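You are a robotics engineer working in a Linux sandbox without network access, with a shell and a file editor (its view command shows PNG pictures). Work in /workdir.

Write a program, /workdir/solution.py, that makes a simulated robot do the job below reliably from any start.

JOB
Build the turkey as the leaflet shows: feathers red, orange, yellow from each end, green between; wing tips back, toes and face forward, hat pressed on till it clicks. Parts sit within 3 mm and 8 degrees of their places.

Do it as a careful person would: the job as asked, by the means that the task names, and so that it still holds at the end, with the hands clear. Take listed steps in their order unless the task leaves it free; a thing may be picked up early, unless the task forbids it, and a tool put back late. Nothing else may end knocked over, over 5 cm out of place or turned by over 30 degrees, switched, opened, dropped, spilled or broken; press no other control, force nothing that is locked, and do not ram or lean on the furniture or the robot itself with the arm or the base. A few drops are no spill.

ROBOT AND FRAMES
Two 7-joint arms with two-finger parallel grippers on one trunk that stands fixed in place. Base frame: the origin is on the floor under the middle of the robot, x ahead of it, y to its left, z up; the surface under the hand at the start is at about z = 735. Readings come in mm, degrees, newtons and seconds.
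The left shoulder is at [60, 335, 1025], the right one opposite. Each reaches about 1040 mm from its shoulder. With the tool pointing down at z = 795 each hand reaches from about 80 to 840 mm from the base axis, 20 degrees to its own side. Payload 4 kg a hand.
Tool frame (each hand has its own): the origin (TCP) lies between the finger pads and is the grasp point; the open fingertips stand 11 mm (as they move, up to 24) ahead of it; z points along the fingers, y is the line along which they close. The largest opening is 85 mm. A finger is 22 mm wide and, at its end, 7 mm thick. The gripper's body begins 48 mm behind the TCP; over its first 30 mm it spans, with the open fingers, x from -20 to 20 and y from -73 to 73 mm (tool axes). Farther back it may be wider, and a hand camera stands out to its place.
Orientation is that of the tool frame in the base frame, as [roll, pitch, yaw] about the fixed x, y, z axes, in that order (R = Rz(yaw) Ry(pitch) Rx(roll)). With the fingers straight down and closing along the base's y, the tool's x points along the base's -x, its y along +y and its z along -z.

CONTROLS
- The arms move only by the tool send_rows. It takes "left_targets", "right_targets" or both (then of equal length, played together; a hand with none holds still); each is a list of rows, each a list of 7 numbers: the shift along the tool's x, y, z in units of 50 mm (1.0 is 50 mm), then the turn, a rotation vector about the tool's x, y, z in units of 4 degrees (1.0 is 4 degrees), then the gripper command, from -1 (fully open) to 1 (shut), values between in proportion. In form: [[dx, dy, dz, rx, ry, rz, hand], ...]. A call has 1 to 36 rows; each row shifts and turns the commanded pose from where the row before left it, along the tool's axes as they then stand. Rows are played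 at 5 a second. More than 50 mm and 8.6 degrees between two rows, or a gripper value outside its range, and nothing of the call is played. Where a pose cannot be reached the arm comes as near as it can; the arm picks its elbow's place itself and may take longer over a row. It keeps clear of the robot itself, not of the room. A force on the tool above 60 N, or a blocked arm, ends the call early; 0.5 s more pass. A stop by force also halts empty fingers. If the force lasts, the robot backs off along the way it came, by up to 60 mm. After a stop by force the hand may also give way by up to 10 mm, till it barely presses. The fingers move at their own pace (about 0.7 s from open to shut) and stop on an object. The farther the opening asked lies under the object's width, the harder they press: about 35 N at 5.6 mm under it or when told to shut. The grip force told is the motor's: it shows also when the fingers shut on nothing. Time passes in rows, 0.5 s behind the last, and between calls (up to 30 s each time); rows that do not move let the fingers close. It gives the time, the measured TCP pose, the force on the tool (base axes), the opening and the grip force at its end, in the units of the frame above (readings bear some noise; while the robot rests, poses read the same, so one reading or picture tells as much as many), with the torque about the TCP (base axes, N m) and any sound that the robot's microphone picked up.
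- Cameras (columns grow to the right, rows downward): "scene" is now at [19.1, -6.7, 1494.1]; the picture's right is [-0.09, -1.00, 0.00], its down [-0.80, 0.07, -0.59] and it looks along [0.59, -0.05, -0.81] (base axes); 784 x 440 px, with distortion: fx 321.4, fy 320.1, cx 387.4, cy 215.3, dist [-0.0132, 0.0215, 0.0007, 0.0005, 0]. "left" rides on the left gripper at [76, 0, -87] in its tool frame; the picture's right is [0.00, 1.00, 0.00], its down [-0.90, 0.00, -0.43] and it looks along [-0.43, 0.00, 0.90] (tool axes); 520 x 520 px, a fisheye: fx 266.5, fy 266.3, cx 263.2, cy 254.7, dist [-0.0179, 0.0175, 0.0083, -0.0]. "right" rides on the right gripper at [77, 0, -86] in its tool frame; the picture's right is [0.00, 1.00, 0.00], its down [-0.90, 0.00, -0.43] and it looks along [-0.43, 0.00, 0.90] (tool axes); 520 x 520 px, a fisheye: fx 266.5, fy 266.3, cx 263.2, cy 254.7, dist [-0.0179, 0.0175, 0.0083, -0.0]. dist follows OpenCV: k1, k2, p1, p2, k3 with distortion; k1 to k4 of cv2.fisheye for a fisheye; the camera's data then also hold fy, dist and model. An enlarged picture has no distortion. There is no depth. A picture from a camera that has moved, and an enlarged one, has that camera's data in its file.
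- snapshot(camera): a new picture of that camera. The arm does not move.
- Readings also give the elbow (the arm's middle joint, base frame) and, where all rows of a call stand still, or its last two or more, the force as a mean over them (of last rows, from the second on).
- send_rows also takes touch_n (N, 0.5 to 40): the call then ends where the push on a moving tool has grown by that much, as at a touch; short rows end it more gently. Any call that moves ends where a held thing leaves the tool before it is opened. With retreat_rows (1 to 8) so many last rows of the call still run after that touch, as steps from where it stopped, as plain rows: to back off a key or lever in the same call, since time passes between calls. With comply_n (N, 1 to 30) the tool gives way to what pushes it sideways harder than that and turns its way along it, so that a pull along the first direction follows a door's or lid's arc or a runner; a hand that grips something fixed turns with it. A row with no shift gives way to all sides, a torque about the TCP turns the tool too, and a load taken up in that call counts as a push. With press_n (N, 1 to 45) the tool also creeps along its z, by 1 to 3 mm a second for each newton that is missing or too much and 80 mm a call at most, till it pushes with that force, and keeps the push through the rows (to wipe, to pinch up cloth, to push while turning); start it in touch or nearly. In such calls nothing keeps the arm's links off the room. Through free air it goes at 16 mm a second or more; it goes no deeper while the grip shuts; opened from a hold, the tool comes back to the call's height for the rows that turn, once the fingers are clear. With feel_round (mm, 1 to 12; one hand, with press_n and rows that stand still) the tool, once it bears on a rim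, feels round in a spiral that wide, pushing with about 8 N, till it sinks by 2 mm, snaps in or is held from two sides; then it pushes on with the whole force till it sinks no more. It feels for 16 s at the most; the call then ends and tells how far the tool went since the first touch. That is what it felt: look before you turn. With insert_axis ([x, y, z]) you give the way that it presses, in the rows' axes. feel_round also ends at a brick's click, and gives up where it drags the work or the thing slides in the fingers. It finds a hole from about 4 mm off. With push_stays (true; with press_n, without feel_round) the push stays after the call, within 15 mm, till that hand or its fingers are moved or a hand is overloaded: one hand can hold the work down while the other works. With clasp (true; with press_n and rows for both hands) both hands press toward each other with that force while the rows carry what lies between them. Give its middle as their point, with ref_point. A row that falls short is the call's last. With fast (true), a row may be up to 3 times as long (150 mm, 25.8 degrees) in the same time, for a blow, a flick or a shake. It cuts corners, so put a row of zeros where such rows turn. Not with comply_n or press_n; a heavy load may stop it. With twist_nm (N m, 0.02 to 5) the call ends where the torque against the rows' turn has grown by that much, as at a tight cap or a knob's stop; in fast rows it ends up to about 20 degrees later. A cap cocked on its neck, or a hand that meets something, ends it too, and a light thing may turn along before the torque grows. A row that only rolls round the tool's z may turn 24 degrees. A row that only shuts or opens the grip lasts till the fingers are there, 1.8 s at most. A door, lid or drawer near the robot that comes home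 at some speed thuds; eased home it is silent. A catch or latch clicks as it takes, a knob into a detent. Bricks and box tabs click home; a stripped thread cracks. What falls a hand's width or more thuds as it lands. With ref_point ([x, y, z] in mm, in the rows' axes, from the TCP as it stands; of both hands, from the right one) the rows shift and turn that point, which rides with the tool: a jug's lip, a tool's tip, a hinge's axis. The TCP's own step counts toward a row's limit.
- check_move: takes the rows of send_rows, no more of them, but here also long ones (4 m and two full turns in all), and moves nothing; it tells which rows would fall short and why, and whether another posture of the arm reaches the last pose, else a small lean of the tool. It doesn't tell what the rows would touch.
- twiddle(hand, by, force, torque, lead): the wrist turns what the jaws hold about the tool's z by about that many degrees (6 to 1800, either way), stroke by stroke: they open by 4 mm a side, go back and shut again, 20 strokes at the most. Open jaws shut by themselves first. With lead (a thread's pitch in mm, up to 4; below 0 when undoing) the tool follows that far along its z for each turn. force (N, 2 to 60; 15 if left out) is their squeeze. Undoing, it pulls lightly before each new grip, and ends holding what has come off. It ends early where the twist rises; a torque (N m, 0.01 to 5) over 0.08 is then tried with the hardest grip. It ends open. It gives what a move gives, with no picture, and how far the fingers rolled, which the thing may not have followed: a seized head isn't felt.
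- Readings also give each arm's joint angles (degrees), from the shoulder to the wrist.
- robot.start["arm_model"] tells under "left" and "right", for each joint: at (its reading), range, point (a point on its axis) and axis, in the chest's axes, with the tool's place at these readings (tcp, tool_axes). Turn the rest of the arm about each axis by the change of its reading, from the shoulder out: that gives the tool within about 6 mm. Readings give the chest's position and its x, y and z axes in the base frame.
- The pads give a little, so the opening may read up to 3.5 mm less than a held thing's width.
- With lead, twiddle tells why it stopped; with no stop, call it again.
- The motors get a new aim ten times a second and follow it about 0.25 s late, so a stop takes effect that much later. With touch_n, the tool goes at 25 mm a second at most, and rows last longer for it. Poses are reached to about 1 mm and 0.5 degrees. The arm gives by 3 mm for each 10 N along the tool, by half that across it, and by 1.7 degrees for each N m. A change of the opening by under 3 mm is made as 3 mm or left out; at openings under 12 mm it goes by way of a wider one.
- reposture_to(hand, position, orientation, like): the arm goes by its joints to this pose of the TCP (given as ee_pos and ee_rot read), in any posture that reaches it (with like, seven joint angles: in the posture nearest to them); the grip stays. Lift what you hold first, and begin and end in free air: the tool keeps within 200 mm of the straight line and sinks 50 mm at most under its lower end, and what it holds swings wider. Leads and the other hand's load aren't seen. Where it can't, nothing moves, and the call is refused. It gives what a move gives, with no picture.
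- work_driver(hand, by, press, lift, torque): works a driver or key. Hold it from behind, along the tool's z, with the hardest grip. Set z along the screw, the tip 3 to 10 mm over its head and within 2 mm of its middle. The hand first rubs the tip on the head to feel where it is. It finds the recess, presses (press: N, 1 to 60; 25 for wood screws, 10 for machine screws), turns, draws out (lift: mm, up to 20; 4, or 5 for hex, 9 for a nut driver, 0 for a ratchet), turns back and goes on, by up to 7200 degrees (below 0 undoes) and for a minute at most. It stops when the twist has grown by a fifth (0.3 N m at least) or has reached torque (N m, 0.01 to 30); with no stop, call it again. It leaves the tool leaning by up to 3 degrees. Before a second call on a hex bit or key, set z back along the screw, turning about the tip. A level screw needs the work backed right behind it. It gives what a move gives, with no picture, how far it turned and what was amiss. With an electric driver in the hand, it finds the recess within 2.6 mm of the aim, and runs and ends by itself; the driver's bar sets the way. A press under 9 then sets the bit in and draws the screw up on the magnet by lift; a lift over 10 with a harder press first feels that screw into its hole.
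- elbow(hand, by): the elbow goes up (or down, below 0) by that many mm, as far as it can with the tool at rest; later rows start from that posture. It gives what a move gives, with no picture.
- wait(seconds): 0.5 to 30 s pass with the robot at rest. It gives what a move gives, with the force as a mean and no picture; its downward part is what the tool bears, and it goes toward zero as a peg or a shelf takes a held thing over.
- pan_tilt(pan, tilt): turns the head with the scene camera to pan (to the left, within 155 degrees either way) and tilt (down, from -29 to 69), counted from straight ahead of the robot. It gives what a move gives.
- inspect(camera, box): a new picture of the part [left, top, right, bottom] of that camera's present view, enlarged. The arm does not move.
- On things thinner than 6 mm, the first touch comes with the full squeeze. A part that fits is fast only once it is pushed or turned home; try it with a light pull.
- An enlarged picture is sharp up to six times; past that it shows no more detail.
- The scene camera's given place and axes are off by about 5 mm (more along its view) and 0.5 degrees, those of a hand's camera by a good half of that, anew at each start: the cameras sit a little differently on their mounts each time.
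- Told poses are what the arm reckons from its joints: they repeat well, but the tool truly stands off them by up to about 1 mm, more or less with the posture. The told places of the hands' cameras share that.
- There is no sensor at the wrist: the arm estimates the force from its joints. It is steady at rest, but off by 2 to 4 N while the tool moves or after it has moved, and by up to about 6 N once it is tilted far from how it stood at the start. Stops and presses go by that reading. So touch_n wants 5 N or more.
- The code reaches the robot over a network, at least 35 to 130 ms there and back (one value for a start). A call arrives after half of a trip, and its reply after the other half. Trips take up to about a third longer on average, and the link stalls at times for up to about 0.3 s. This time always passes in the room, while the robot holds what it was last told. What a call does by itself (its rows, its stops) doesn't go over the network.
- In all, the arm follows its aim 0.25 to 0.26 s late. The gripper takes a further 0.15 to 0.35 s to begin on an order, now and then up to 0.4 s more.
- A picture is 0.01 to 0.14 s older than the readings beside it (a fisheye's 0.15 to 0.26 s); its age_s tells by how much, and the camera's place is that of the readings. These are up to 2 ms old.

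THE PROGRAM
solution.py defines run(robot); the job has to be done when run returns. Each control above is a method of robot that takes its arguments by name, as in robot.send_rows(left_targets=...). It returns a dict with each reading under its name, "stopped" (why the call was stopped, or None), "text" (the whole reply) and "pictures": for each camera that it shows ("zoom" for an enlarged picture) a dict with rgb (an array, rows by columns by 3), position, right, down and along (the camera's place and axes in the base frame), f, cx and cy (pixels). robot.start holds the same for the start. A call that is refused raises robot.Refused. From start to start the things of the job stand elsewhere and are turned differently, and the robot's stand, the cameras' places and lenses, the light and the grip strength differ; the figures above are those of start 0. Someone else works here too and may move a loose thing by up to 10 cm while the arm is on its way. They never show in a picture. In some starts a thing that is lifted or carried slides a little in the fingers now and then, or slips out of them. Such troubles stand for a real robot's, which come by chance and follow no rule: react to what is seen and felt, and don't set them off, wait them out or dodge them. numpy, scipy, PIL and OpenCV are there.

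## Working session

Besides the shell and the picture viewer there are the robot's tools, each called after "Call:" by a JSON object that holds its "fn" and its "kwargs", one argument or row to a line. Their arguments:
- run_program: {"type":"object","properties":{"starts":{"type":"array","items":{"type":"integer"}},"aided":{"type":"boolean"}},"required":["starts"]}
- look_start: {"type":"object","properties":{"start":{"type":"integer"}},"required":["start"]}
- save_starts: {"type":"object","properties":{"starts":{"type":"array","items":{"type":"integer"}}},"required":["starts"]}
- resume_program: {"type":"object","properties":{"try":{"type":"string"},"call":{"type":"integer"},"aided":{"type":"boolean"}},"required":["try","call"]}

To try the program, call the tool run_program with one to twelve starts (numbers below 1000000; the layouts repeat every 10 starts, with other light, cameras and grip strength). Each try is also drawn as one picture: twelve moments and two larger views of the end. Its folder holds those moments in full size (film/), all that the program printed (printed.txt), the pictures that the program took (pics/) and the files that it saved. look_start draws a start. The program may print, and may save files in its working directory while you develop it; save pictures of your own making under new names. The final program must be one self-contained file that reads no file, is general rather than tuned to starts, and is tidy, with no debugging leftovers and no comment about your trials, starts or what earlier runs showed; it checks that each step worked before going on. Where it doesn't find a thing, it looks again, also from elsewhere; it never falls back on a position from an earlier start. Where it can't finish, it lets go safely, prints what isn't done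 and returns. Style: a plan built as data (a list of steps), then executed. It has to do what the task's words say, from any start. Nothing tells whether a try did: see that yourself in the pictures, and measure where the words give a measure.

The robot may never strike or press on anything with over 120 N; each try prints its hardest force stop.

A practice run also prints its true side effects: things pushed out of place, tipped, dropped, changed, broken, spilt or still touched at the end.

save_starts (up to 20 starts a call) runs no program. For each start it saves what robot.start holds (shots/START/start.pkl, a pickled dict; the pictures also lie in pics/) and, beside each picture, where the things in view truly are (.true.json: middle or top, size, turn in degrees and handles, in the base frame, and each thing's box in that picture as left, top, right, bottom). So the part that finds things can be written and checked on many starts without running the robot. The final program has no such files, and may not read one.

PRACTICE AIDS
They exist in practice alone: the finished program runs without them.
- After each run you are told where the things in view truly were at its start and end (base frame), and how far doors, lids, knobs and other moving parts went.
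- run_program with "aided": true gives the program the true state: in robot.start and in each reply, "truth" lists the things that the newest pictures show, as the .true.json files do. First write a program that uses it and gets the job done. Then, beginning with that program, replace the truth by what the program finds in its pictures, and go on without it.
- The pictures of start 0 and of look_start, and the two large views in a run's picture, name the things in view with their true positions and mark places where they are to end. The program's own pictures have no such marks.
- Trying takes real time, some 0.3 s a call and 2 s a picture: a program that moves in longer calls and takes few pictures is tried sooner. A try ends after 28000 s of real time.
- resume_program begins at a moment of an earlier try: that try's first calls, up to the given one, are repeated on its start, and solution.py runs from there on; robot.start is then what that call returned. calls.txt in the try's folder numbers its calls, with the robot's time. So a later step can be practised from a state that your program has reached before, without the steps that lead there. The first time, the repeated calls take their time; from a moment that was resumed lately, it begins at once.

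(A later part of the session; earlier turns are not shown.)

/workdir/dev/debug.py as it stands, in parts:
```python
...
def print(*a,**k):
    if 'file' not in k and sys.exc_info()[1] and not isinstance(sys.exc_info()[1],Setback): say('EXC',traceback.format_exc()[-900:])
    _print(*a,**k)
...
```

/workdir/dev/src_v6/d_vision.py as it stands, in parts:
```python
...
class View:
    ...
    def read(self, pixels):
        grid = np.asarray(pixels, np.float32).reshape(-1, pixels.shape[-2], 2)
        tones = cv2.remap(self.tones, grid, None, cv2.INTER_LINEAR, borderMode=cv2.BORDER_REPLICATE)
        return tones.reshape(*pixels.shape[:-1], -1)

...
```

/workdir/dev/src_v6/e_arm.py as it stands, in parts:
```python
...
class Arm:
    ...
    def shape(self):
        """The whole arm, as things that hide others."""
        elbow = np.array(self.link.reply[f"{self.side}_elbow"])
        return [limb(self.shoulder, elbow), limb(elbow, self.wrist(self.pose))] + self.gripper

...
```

Call:
{"fn": "run_program", "kwargs": {
  "starts": [36,37,38,39,40,41]
}}

```text
start 36: the program ran to its end; ended at 1165 s after 508 calls; force stops 0; side effects: none; picture: runs/039_start36/film.png
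truly, at the start (base frame, mm): log slice middle [605.0, -3.0, 768.0], turned -89.0 degrees; tail block middle [710.0, 287.0, 789.0], turned -72.0 degrees; tail feather middle [525.0, 206.0, 788.0], turned -108.0 degrees; tail feather middle [571.0, 168.0, 788.0], turned -108.0 degrees; tail feather middle [511.0, 164.0, 788.0], turned -108.0 degrees; tail feather middle [557.0, 126.0, 788.0], turned -108.0 degrees; tail feather middle [598.0, 251.0, 788.0], turned -108.0 degrees; tail feather middle [538.0, 248.0, 788.0], turned -108.0 degrees; tail feather middle [585.0, 209.0, 788.0], turned -108.0 degrees; turkey foot middle [593.0, -143.0, 740.0], turned -25.0 degrees; leg bead middle [364.0, -98.0, 744.0], turned -54.0 degrees; turkey wing middle [508.0, -134.0, 751.0], turned 155.0 degrees; turkey foot middle [471.0, -462.0, 740.0], turned -169.0 degrees; leg bead middle [650.0, -159.0, 744.0], turned 167.0 degrees; turkey wing middle [577.0, -348.0, 751.0], turned -112.0 degrees; turkey body middle [343.0, -206.0, 774.0], turned -44.0 degrees
truly, at the end (base frame, mm): log slice middle [409.0, -111.0, 768.0], turned -119.0 degrees; tail block middle [449.0, -134.0, 799.0], turned -119.0 degrees; tail feather middle [488.0, -63.0, 831.0], turned 61.0 degrees; tail feather middle [418.0, -189.0, 859.0], turned -119.0 degrees; tail feather middle [431.0, -165.0, 878.0], turned -119.0 degrees; tail feather middle [449.0, -134.0, 885.0], turned 60.0 degrees; tail feather middle [466.0, -104.0, 878.0], turned -119.0 degrees; tail feather middle [479.0, -79.0, 859.0], turned -119.0 degrees; tail feather middle [409.0, -205.0, 831.0], turned 61.0 degrees; turkey foot middle [390.0, -82.0, 762.0], turned -119.0 degrees; leg bead middle [402.0, -87.0, 776.0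], turned -80.0 degrees; turkey wing middle [388.0, -139.0, 812.0], turned -29.0 degrees; turkey foot middle [374.0, -112.0, 762.0], turned -119.0 degrees; leg bead middle [385.0, -117.0, 776.0], turned -118.0 degrees; turkey wing middle [422.0, -77.0, 812.0], turned -29.0 degrees; turkey body middle [394.0, -102.0, 824.0], turned -119.0 degrees
Setback: the orange feather is not where it was seen.
Setback: the wing is not where it was seen.
The turkey is built.

start 37: the program ran to its end; ended at 1429 s after 638 calls; force stops 0; side effects: none; picture: runs/039_start37/film.png
truly, at the start (base frame, mm): log slice middle [674.0, -44.0, 768.0], turned -116.0 degrees; tail block middle [816.0, 284.0, 789.0], turned -96.0 degrees; tail feather middle [582.0, 208.0, 788.0], turned -107.0 degrees; tail feather middle [629.0, 171.0, 788.0], turned -107.0 degrees; tail feather middle [569.0, 166.0, 788.0], turned -107.0 degrees; tail feather middle [617.0, 129.0, 788.0], turned -107.0 degrees; tail feather middle [654.0, 256.0, 788.0], turned -107.0 degrees; tail feather middle [594.0, 250.0, 788.0], turned -107.0 degrees; tail feather middle [642.0, 213.0, 788.0], turned -107.0 degrees; turkey foot middle [736.0, -291.0, 740.0], turned -61.0 degrees; leg bead middle [758.0, -224.0, 744.0], turned -167.0 degrees; turkey wing middle [888.0, -271.0, 751.0], turned 53.0 degrees; turkey foot middle [678.0, -215.0, 740.0], turned -139.0 degrees; leg bead middle [424.0, -143.0, 744.0], turned -169.0 degrees; turkey wing middle [603.0, -378.0, 751.0], turned -94.0 degrees; turkey body middle [589.0, -233.0, 774.0], turned 37.0 degrees
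truly, at the end (base frame, mm): log slice middle [450.0, -110.0, 768.0], turned -118.0 degrees; tail block middle [490.0, -132.0, 799.0], turned -118.0 degrees; tail feather middle [452.0, -204.0, 831.0], turned 62.0 degrees; tail feather middle [461.0, -188.0, 859.0], turned 62.0 degrees; tail feather middle [474.0, -163.0, 878.0], turned 62.0 degrees; tail feather middle [490.0, -132.0, 885.0], turned -118.0 degrees; tail feather middle [507.0, -101.0, 878.0], turned -118.0 degrees; tail feather middle [520.0, -76.0, 859.0], turned 62.0 degrees; tail feather middle [528.0, -60.0, 831.0], turned -118.0 degrees; turkey foot middle [430.0, -80.0, 762.0], turned -117.0 degrees; leg bead middle [442.0, -86.0, 776.0], turned 140.0 degrees; turkey wing middle [429.0, -138.0, 812.0], turned -28.0 degrees; turkey foot middle [415.0, -111.0, 762.0], turned -117.0 degrees; leg bead middle [426.0, -117.0, 776.0], turned -133.0 degrees; turkey wing middle [462.0, -76.0, 812.0], turned -28.0 degrees; turkey body middle [434.0, -101.0, 824.0], turned -118.0 degrees
Setback: the bead slipped out of the fingers.
Setback: the tail block slipped out of the fingers.
Setback: the foot slipped out of the fingers.
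Setback: the foot slipped out of the fingers.
Setback: the jaws did not shut squarely on the bead.
Setback: the wing has shifted too far in the fingers.
The turkey is built.

start 38: the program ran to its end; ended at 1316 s after 582 calls; force stops 0; side effects: none; picture: runs/039_start38/film.png
truly, at the start (base frame, mm): log slice middle [715.0, -49.0, 768.0], turned 83.0 degrees; tail block middle [790.0, 184.0, 789.0], turned -101.0 degrees; tail feather middle [602.0, 164.0, 788.0], turned -84.0 degrees; tail feather middle [660.0, 148.0, 788.0], turned -84.0 degrees; tail feather middle [607.0, 120.0, 788.0], turned -84.0 degrees; tail feather middle [665.0, 105.0, 788.0], turned -84.0 degrees; tail feather middle [650.0, 236.0, 788.0], turned -84.0 degrees; tail feather middle [597.0, 208.0, 788.0], turned -84.0 degrees; tail feather middle [655.0, 192.0, 788.0], turned -84.0 degrees; turkey foot middle [903.0, -475.0, 740.0], turned 166.0 degrees; leg bead middle [925.0, -390.0, 744.0], turned -139.0 degrees; turkey wing middle [837.0, -110.0, 751.0], turned -75.0 degrees; turkey foot middle [607.0, -272.0, 740.0], turned 107.0 degrees; leg bead middle [493.0, -124.0, 744.0], turned 166.0 degrees; turkey wing middle [723.0, -323.0, 751.0], turned -25.0 degrees; turkey body middle [498.0, -283.0, 774.0], turned 4.0 degrees
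truly, at the end (base frame, mm): log slice middle [511.0, -108.0, 768.0], turned -117.0 degrees; tail block middle [551.0, -129.0, 799.0], turned 62.0 degrees; tail feather middle [513.0, -201.0, 831.0], turned 62.0 degrees; tail feather middle [522.0, -185.0, 859.0], turned 62.0 degrees; tail feather middle [535.0, -160.0, 878.0], turned 62.0 degrees; tail feather middle [551.0, -129.0, 885.0], turned -118.0 degrees; tail feather middle [568.0, -98.0, 878.0], turned 62.0 degrees; tail feather middle [580.0, -74.0, 859.0], turned 62.0 degrees; tail feather middle [590.0, -57.0, 831.0], turned 62.0 degrees; turkey foot middle [491.0, -78.0, 762.0], turned -117.0 degrees; leg bead middle [487.0, -115.0, 776.0], turned -140.0 degrees; turkey wing middle [522.0, -74.0, 812.0], turned -27.0 degrees; turkey foot middle [475.0, -109.0, 762.0], turned -117.0 degrees; leg bead middle [502.0, -85.0, 776.0], turned -43.0 degrees; turkey wing middle [490.0, -136.0, 812.0], turned -27.0 degrees; turkey body middle [495.0, -99.0, 824.0], turned -117.0 degrees
Setback: the orange feather slipped out of the fingers.
Setback: the foot has shifted too far in the fingers.
The turkey is built.

start 39: the program ran to its end; ended at 1338 s after 583 calls; force stops 0; side effects: none; picture: runs/039_start39/film.png
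truly, at the start (base frame, mm): log slice middle [582.0, 61.0, 768.0], turned -87.0 degrees; tail block middle [727.0, 314.0, 789.0], turned -45.0 degrees; tail feather middle [536.0, 297.0, 788.0], turned -73.0 degrees; tail feather middle [596.0, 293.0, 788.0], turned -73.0 degrees; tail feather middle [549.0, 255.0, 788.0], turned -73.0 degrees; tail feather middle [609.0, 251.0, 788.0], turned -73.0 degrees; tail feather middle [569.0, 376.0, 788.0], turned -73.0 degrees; tail feather middle [522.0, 339.0, 788.0], turned -73.0 degrees; tail feather middle [582.0, 334.0, 788.0], turned -73.0 degrees; turkey foot middle [750.0, 60.0, 740.0], turned -151.0 degrees; leg bead middle [584.0, -233.0, 744.0], turned -170.0 degrees; turkey wing middle [637.0, -193.0, 751.0], turned -86.0 degrees; turkey foot middle [730.0, -198.0, 740.0], turned 141.0 degrees; leg bead middle [776.0, -275.0, 744.0], turned 112.0 degrees; turkey wing middle [601.0, -307.0, 751.0], turned -148.0 degrees; turkey body middle [521.0, -104.0, 774.0], turned 8.0 degrees
truly, at the end (base frame, mm): log slice middle [429.0, -50.0, 768.0], turned -112.0 degrees; tail block middle [471.0, -67.0, 799.0], turned -112.0 degrees; tail feather middle [441.0, -143.0, 831.0], turned 68.0 degrees; tail feather middle [447.0, -125.0, 859.0], turned -112.0 degrees; tail feather middle [460.0, -100.0, 878.0], turned 68.0 degrees; tail feather middle [473.0, -67.0, 885.0], turned 68.0 degrees; tail feather middle [484.0, -34.0, 878.0], turned -112.0 degrees; tail feather middle [494.0, -8.0, 859.0], turned -112.0 degrees; tail feather middle [500.0, 9.0, 831.0], turned 68.0 degrees; turkey foot middle [394.0, -55.0, 762.0], turned -111.0 degrees; leg bead middle [418.0, -27.0, 776.0], turned -149.0 degrees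; turkey wing middle [410.0, -80.0, 812.0], turned -21.0 degrees; turkey foot middle [407.0, -22.0, 762.0], turned -111.0 degrees; leg bead middle [405.0, -59.0, 776.0], turned 84.0 degrees; turkey wing middle [436.0, -15.0, 812.0], turned -21.0 degrees; turkey body middle [412.0, -43.0, 824.0], turned -111.0 degrees
Setback: the orange feather slipped out of the fingers.
Setback: the foot slipped out of the fingers.
Setback: the wing has shifted too far in the fingers.
Setback: the collar slipped out of the fingers.
The turkey is built.

start 40: the program ran to its end; ended at 1156 s after 510 calls; force stops 0; side effects: none; picture: runs/039_start40/film.png
truly, at the start (base frame, mm): log slice middle [613.0, -93.0, 768.0], turned -92.0 degrees; tail block middle [709.0, 172.0, 789.0], turned -75.0 degrees; tail feather middle [567.0, 117.0, 788.0], turned -109.0 degrees; tail feather middle [613.0, 77.0, 788.0], turned -109.0 degrees; tail feather middle [552.0, 75.0, 788.0], turned -109.0 degrees; tail feather middle [598.0, 36.0, 788.0], turned -109.0 degrees; tail feather middle [641.0, 161.0, 788.0], turned -109.0 degrees; tail feather middle [581.0, 158.0, 788.0], turned -109.0 degrees; tail feather middle [627.0, 119.0, 788.0], turned -109.0 degrees; turkey foot middle [670.0, -230.0, 740.0], turned 65.0 degrees; leg bead middle [904.0, -368.0, 744.0], turned 94.0 degrees; turkey wing middle [526.0, -227.0, 751.0], turned 126.0 degrees; turkey foot middle [707.0, -429.0, 740.0], turned -26.0 degrees; leg bead middle [466.0, -225.0, 744.0], turned -2.0 degrees; turkey wing middle [635.0, -283.0, 751.0], turned -18.0 degrees; turkey body middle [433.0, -39.0, 774.0], turned 108.0 degrees
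truly, at the end (base frame, mm): log slice middle [391.0, 32.0, 768.0], turned -100.0 degrees; tail block middle [436.0, 23.0, 799.0], turned -100.0 degrees; tail feather middle [421.0, -57.0, 831.0], turned 80.0 degrees; tail feather middle [425.0, -39.0, 859.0], turned -100.0 degrees; tail feather middle [430.0, -11.0, 878.0], turned 80.0 degrees; tail feather middle [436.0, 23.0, 885.0], turned 79.0 degrees; tail feather middle [442.0, 58.0, 878.0], turned -100.0 degrees; tail feather middle [447.0, 85.0, 859.0], turned 80.0 degrees; tail feather middle [451.0, 104.0, 831.0], turned 80.0 degrees; turkey foot middle [364.0, 54.0, 762.0], turned -99.0 degrees; turkey wing middle [391.0, 68.0, 812.0], turned -9.0 degrees; turkey foot middle [358.0, 20.0, 762.0], turned -100.0 degrees; leg bead middle [377.0, 52.0, 776.0], turned 19.0 degrees; turkey wing middle [380.0, -1.0, 812.0], turned -9.0 degrees; turkey body middle [374.0, 36.0, 824.0], turned -99.0 degrees; frilled collar middle [374.0, 35.0, 845.0], turned -9.0 degrees
Setback: the jaws did not shut squarely on the foot.
Setback: the foot has shifted too far in the fingers.
The turkey is built.

start 41: the program ran to its end; ended at 1751 s after 757 calls; force stops 0; side effects: none; picture: runs/039_start41/film.png
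truly, at the start (base frame, mm): log slice middle [632.0, 39.0, 768.0], turned -80.0 degrees; tail block middle [796.0, 352.0, 789.0], turned -90.0 degrees; tail feather middle [479.0, 272.0, 788.0], turned -119.0 degrees; tail feather middle [517.0, 226.0, 788.0], turned -119.0 degrees; tail feather middle [457.0, 233.0, 788.0], turned -119.0 degrees; tail feather middle [496.0, 187.0, 788.0], turned -119.0 degrees; tail feather middle [559.0, 303.0, 788.0], turned -119.0 degrees; tail feather middle [500.0, 310.0, 788.0], turned -119.0 degrees; tail feather middle [538.0, 264.0, 788.0], turned -119.0 degrees; turkey foot middle [574.0, -118.0, 740.0], turned -126.0 degrees; leg bead middle [501.0, -34.0, 744.0], turned -157.0 degrees; turkey wing middle [721.0, -129.0, 751.0], turned 151.0 degrees; turkey foot middle [584.0, -236.0, 740.0], turned -150.0 degrees; leg bead middle [608.0, -351.0, 744.0], turned -167.0 degrees; turkey wing middle [502.0, -182.0, 751.0], turned 126.0 degrees; turkey body middle [470.0, 85.0, 774.0], turned 22.0 degrees
truly, at the end (base frame, mm): log slice middle [431.0, -92.0, 768.0], turned -117.0 degrees; tail block middle [472.0, -113.0, 799.0], turned 63.0 degrees; tail feather middle [434.0, -185.0, 831.0], turned 63.0 degrees; tail feather middle [443.0, -169.0, 859.0], turned -117.0 degrees; tail feather middle [455.0, -144.0, 878.0], turned 63.0 degrees; tail feather middle [364.0, -205.0, 788.0], turned 63.0 degrees; tail feather middle [308.0, -325.0, 788.0], turned 63.0 degrees; tail feather middle [500.0, -57.0, 859.0], turned 63.0 degrees; tail feather middle [509.0, -40.0, 831.0], turned 63.0 degrees; turkey foot middle [574.0, -118.0, 740.0], turned -126.0 degrees; leg bead middle [349.0, 125.0, 744.0], turned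 -138.0 degrees; turkey wing middle [721.0, -129.0, 751.0], turned 151.0 degrees; turkey foot middle [584.0, -236.0, 740.0], turned -150.0 degrees; leg bead middle [608.0, -351.0, 744.0], turned -167.0 degrees; turkey wing middle [499.0, -299.0, 751.0], turned 127.0 degrees; turkey body middle [470.0, 85.0, 774.0], turned 22.0 degrees
Setback: the rack is not where it was seen.
Setback: the rack is not where it was seen.
Setback: the rack is not where it was seen.
Setback: the rack is not where it was seen.
Setback: the rack is not where it was seen.
Setback: the rack is not where it was seen.
Setback: the rack is not where it was seen.
Setback: the rack is not where it was seen.
Setback: the rack is not where it was seen.
Setback: the rack is not where it was seen.
Setback: the rack is not where it was seen.
Setback: the rack is not where it was seen.
Setback: the rack is not where it was seen.
Setback: the rack is not where it was seen.
Setback: the rack is not where it was seen.
Setback: the rack is not where it was seen.
Setback: the rack is not where it was seen.
Setback: the rack is not where it was seen.
Setback: the rack is not where it was seen.
Setback: the rack is not where it was seen.
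Setback: the rack is not where it was seen.
Setback: the rack is not where it was seen.
Setback: the rack is not where it was seen.
Setback: the rack is not where it was seen.
Setback: the rack is not where it was seen.
Setback: the rack is not where it was seen.
Setback: the rack is not where it was seen.
Setback: the rack is not where it was seen.
Setback: the rack is not where it was seen.
Setback: the rack is not where it was seen.
Not done: feather 5, feather 4, right foot, left foot, right bead, left bead, body, right wing, left wing, collar, head, hat.
```

View /workdir/runs/039_start41/film.png

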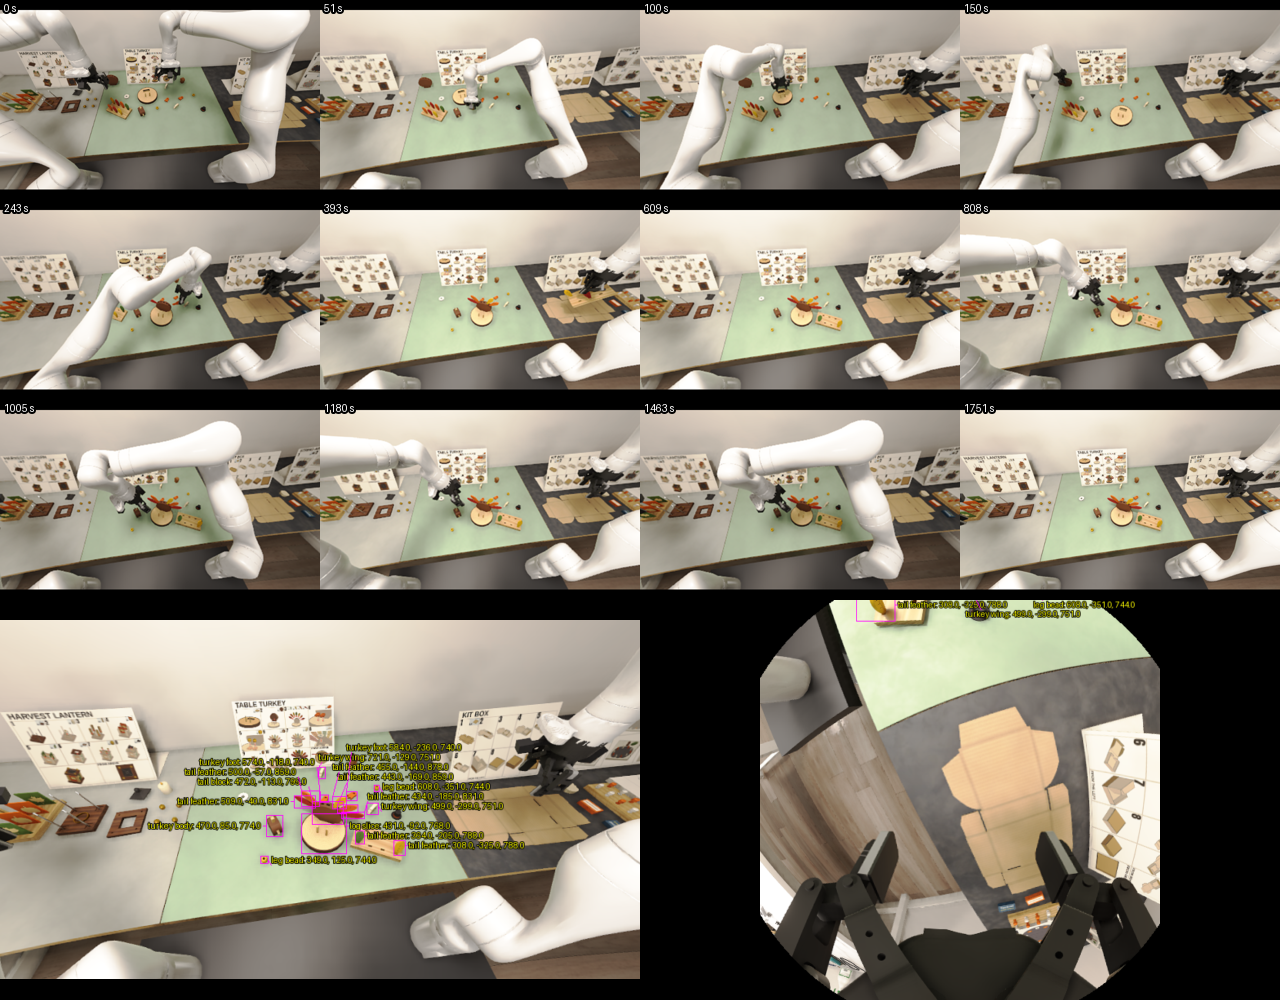

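```bash
cd /workdir; ls runs/039_start41/film; awk '$1>120 && $1<260 {printf "%s %s %s; ", $1,$2,substr($4,1,4)}' runs/039_start41/calls.txt
```

```text
00_0s.png
01_51s.png
02_100s.png
03_150s.png
04_243s.png
05_393s.png
06_609s.png
07_808s.png
08_1005s.png
09_1180s.png
10_1463s.png
11_1751s.png
121 255.4 send; 122 255.5 insp; 123 255.6 insp; 124 262.5 send; 125 262.6 insp; 126 264.1 send; 127 268.6 send; 128 270.2 send; 129 272.4 send; 130 281.9 send; 131 282.7 send; 132 282.8 insp; 133 282.9 insp; 134 285.2 send; 135 285.3 insp; 136 285.4 insp; 137 287.8 send; 138 290.8 send; 139 290.9 insp; 140 291.0 insp; 141 293.2 send; 142 293.3 insp; 143 293.4 insp; 144 296.2 send; 145 300.2 send; 146 300.2 insp; 147 300.4 insp; 148 300.5 insp; 149 302.8 send; 150 302.9 insp; 151 303.1 insp; 152 303.2 insp; 153 305.9 send; 154 308.9 send; 155 309.0 insp; 156 309.1 insp; 157 309.2 insp; 158 311.6 send; 159 313.7 send; 160 313.8 insp; 161 314.0 insp; 162 314.1 insp; 163 323.0 send; 164 328.5 send; 165 328.6 insp; 166 330.1 send; 167 334.7 send; 168 336.3 send; 169 338.5 send; 170 347.8 send; 171 349.2 send; 172 349.4 insp; 173 349.5 insp; 174 351.8 send; 175 351.9 insp; 176 352.0 insp; 177 354.6 send; 178 357.6 send; 179 357.7 insp; 180 357.8 insp; 181 360.1 send; 182 362.3 send; 183 362.4 insp; 184 362.5 insp; 185 373.2 send; 186 373.4 insp; 187 374.9 send; 188 379.4 send; 189 381.0 send; 190 383.2 send; 191 385.4 send; 192 393.2 repo; 193 401.6 send; 194 403.6 send; 195 403.7 insp; 196 403.9 insp; 197 411.6 send; 198 411.7 insp; 199 411.8 insp; 200 414.5 send; 201 417.5 send; 202 417.6 insp; 203 417.7 insp; 204 419.9 send; 205 422.1 send; 206 422.2 insp; 207 422.4 insp; 208 431.6 send; 209 435.2 send; 210 435.3 insp; 211 437.0 send; 212 440.4 send; 213 443.1 repo; 214 445.0 repo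; 215 445.1 insp; 216 445.2 insp; 217 445.3 insp; 218 445.5 insp; 219 453.6 send; 220 455.1 send; 221 455.1 insp; 222 462.6 send; 223 464.0 send; 224 470.5 send; 225 470.6 insp; 226 476.6 send; 227 476.7 insp; 228 483.1 send; 229 483.2 insp; 230 484.9 send; 231 490.1 send; 232 492.1 repo; 233 493.1 repo; 234 493.2 insp; 235 493.4 insp; 236 493.5 insp; 237 493.6 insp; 238 501.8 send; 239 501.9 insp; 240 509.3 send; 241 515.1 send; 242 516.5 send; 243 516.6 insp; 244 522.1 send; 245 522.2 insp; 246 526.4 send; 247 526.5 insp; 248 528.3 send; 249 531.7 send; 250 534.1 repo; 251 535.0 repo; 252 535.1 insp; 253 535.2 insp; 254 535.5 insp; 255 535.6 insp; 256 543.8 send; 257 543.9 insp; 258 551.4 send; 259 552.8 send; 
```

```bash
cd /workdir && cat > /tmp/t.py <<'E'
import cv2,numpy as np
d='runs/039_start41/'
a=cv2.imread(d+'film/05_393s.png');print(a.shape);h,w=a.shape[:2];a=a[int(h*.25):int(h*.65),int(w*.7):int(w*.95)]
ims=[cv2.imread(d+f'pics/{n}_zoom.png') for n in (187,)]+[a]+[cv2.imread(d+f'pics/{n}_zoom.png') for n in (196,197,207,208)]
ims=[cv2.resize(i,(450,450)) for i in ims]
cv2.imwrite('dev/m.png',np.vstack([np.hstack(ims[:3]),np.hstack(ims[3:])]))
E
python /tmp/t.py; cat runs/039_start41/pics/187_zoom.json; sed -n '/^FEATHERS/,/^RACK/p' src/c_parts.py
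```

```text
(400, 640, 3)
FEATHERS = {colour: Kind(f"{colour} feather", Mesh(feather_pieces(colour)), colour,
                         [Pinch((0, 0, 68), Y, 6, (14, 8)), Pinch((0, 0, 76), Y, 6, (12, 7), 0.7)],
                         [Pinch((0, 0, 8), X, 12, (1.5, 0)), Pinch((0, 0, 64), X, 27.8, (1.5, 0), 1),
                          Pinch((0, 0, 12), Y, 6, (6,)), Pinch((0, 0, 42), Y, 6, (8,))], spun(2))
            for colour in ("red", "orange", "yellow", "green")}
FOOT = Kind("foot", Mesh(foot_pieces()), "orange",
            [Pinch((0, 2, 5), X, 22, (2.5, 1)), Pinch((0, -12.2, 5), Y, 46.4, (2.5, 1), 2)],
            [Pinch((0, -22, 5), Z, 10, (6,)), Pinch((0, -27, 5), X, 27.8, (2.5, 1))], spun(1, flip=10))
BEAD = Kind("bead", Mesh(bead_pieces()), "yellow",
            [Pinch((0, 0, 9), apply(turn(z=7.5), X), 22.1, (5, 3), 0, range(0, 91, 5), (0, -3, 3, -6, 6))],
            [Pinch((0, 0, 9), Z, 18, (5,), 0, (0, 5, 10))], spun(24, flip=18))
BODY = Kind("body", Mesh(body_pieces()), "brown",
            [Pinch((0, 0, 67), X, 12, (9, 5)), Pinch((0, 0, 67), Y, 12, (9, 5), 0.5),
             Pinch((0, 0, 40), Y, 36, (14,))],
            [Pinch((0, 0, 13), X, 58, (10, 5)), Pinch((0, 0, 20), Y, 36, (14,))], has_face=True)
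WING = Kind("wing", Mesh(wing_pieces()), "cream",
            [Pinch((0, 8, 18), X, 12, (10,)),
             *(Pinch((0, y, z), X, 12, (0,), cost, (angle,), (0,))
               for y, z, angle, cost in ((36.7, 15.2, 11, 2), (37.5, 16, 13, 3)))],
            [Pinch((0, 11.8, 13), Y, 53.6, (4, 1, -2)), Pinch((0, 4, 16.5), Z, 33, (4, 2))])
COLLAR = Kind("collar", Mesh(collar_pieces()), "white",
              [Pinch((0, 0, 4), apply(turn(z=angle), X), 43.3, (2, 1)) for angle in (15, 45, 75)],
              [Pinch((16, 0, 4), Z, 8, (4,)), Pinch((11, 11, 4), Z, 8, (4,))], spun(4, flip=8), lookalikes=(30, 60))
HEAD = Kind("head", Mesh(head_pieces()), "tan", [Pinch((0, 0, 34), X, 38, (10, 6))],
            [Pinch((0, 0, 10), X, 26, (8, 4)), Pinch((0, 0, 13), Y, 26, (8, 4))], has_face=True)
HAT = Kind("hat", Mesh(hat_pieces()), "black", [Pinch((0, 0, 8), X, 26, (3, 1))],
           [Pinch((0, 0, 2), X, 40, (6, 3)), Pinch((0, 0, 17), X, 25.5, (4, 0))], spun(24))
RACK = Kind("rack", Mesh(rack_pieces()), "wood")[ WARN:0@0.013] global loadsave.cpp:275 findDecoder imread_('runs/039_start41/pics/187_zoom.png'): can't open/read file: check file path/integrity
[ WARN:0@0.013] global loadsave.cpp:275 findDecoder imread_('runs/039_start41/pics/196_zoom.png'): can't open/read file: check file path/integrity
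[ WARN:0@0.013] global loadsave.cpp:275 findDecoder imread_('runs/039_start41/pics/197_zoom.png'): can't open/read file: check file path/integrity
Traceback (most recent call last):
  File "/tmp/t.py", line 5, in <module>
    ims=[cv2.resize(i,(450,450)) for i in ims]
         ~~~~~~~~~~^^^^^^^^^^^^^
cv2.error: OpenCV(4.12.0) /io/opencv/modules/imgproc/src/resize.cpp:4208: error: (-215:Assertion failed) !ssize.empty() in function 'resize'

cat: runs/039_start41/pics/187_zoom.json: No such file or directory
```

View /workdir/dev/m.png

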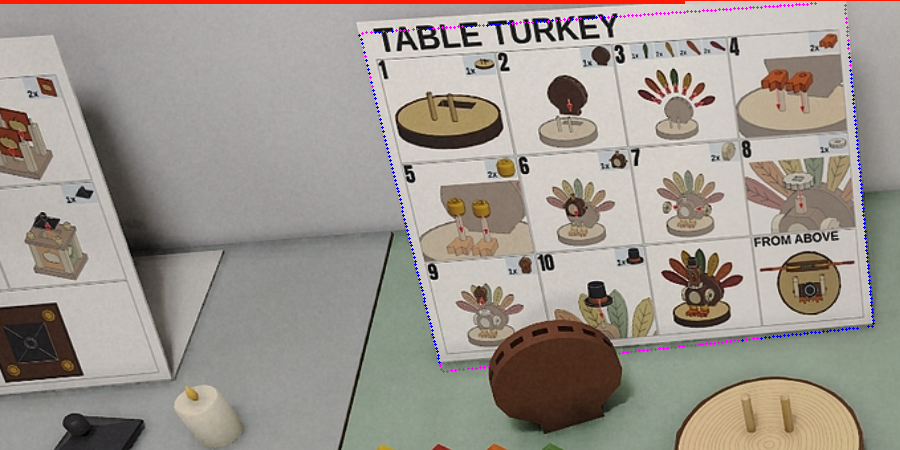

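```bash
cd /workdir && ls runs/039_start41/pics/*.png | sed 's/.*\///; s/_zoom.png//' | awk '$1+0>178 && $1+0<225' | tr '\n' ' '; cat > /tmp/t.py <<'E'
import cv2,numpy as np,glob,json
d='runs/039_start41/'
calls=[l.split() for l in open(d+'calls.txt')];ins=[int(c[0]) for c in calls if c[3]=='inspect']
fs=sorted(glob.glob(d+'pics/*_zoom.png'));print(len(ins),len(fs));F=dict(zip(ins,fs))
a=cv2.imread(d+'film/05_393s.png');h,w=a.shape[:2];a=a[int(h*.25):int(h*.65),int(w*.7):int(w*.95)]
ims=[cv2.imread(F[186])]+[a]+[cv2.imread(F[n]) for n in (195,196,206,207)]
ims=[cv2.resize(i,(450,450)) for i in ims];print(open(F[186][:-3]+'json').read())
cv2.imwrite('dev/m.png',np.vstack([np.hstack(ims[:3]),np.hstack(ims[3:])]))
E
python /tmp/t.py
```

```text
180 181 183 184 185 188 189 190 193 194 195 199 207 208 210 211 214 215 218 219 222 315 315
{"position": [405.5, 224.6, 987.3], "right": [0.7622, -0.628, 0.1572], "down": [-0.5244, -0.7413, -0.4188], "along": [0.3795, 0.2369, -0.8943], "f": 410.3, "cx": 261.4, "cy": 234.9, "age_s": 0.227}
```

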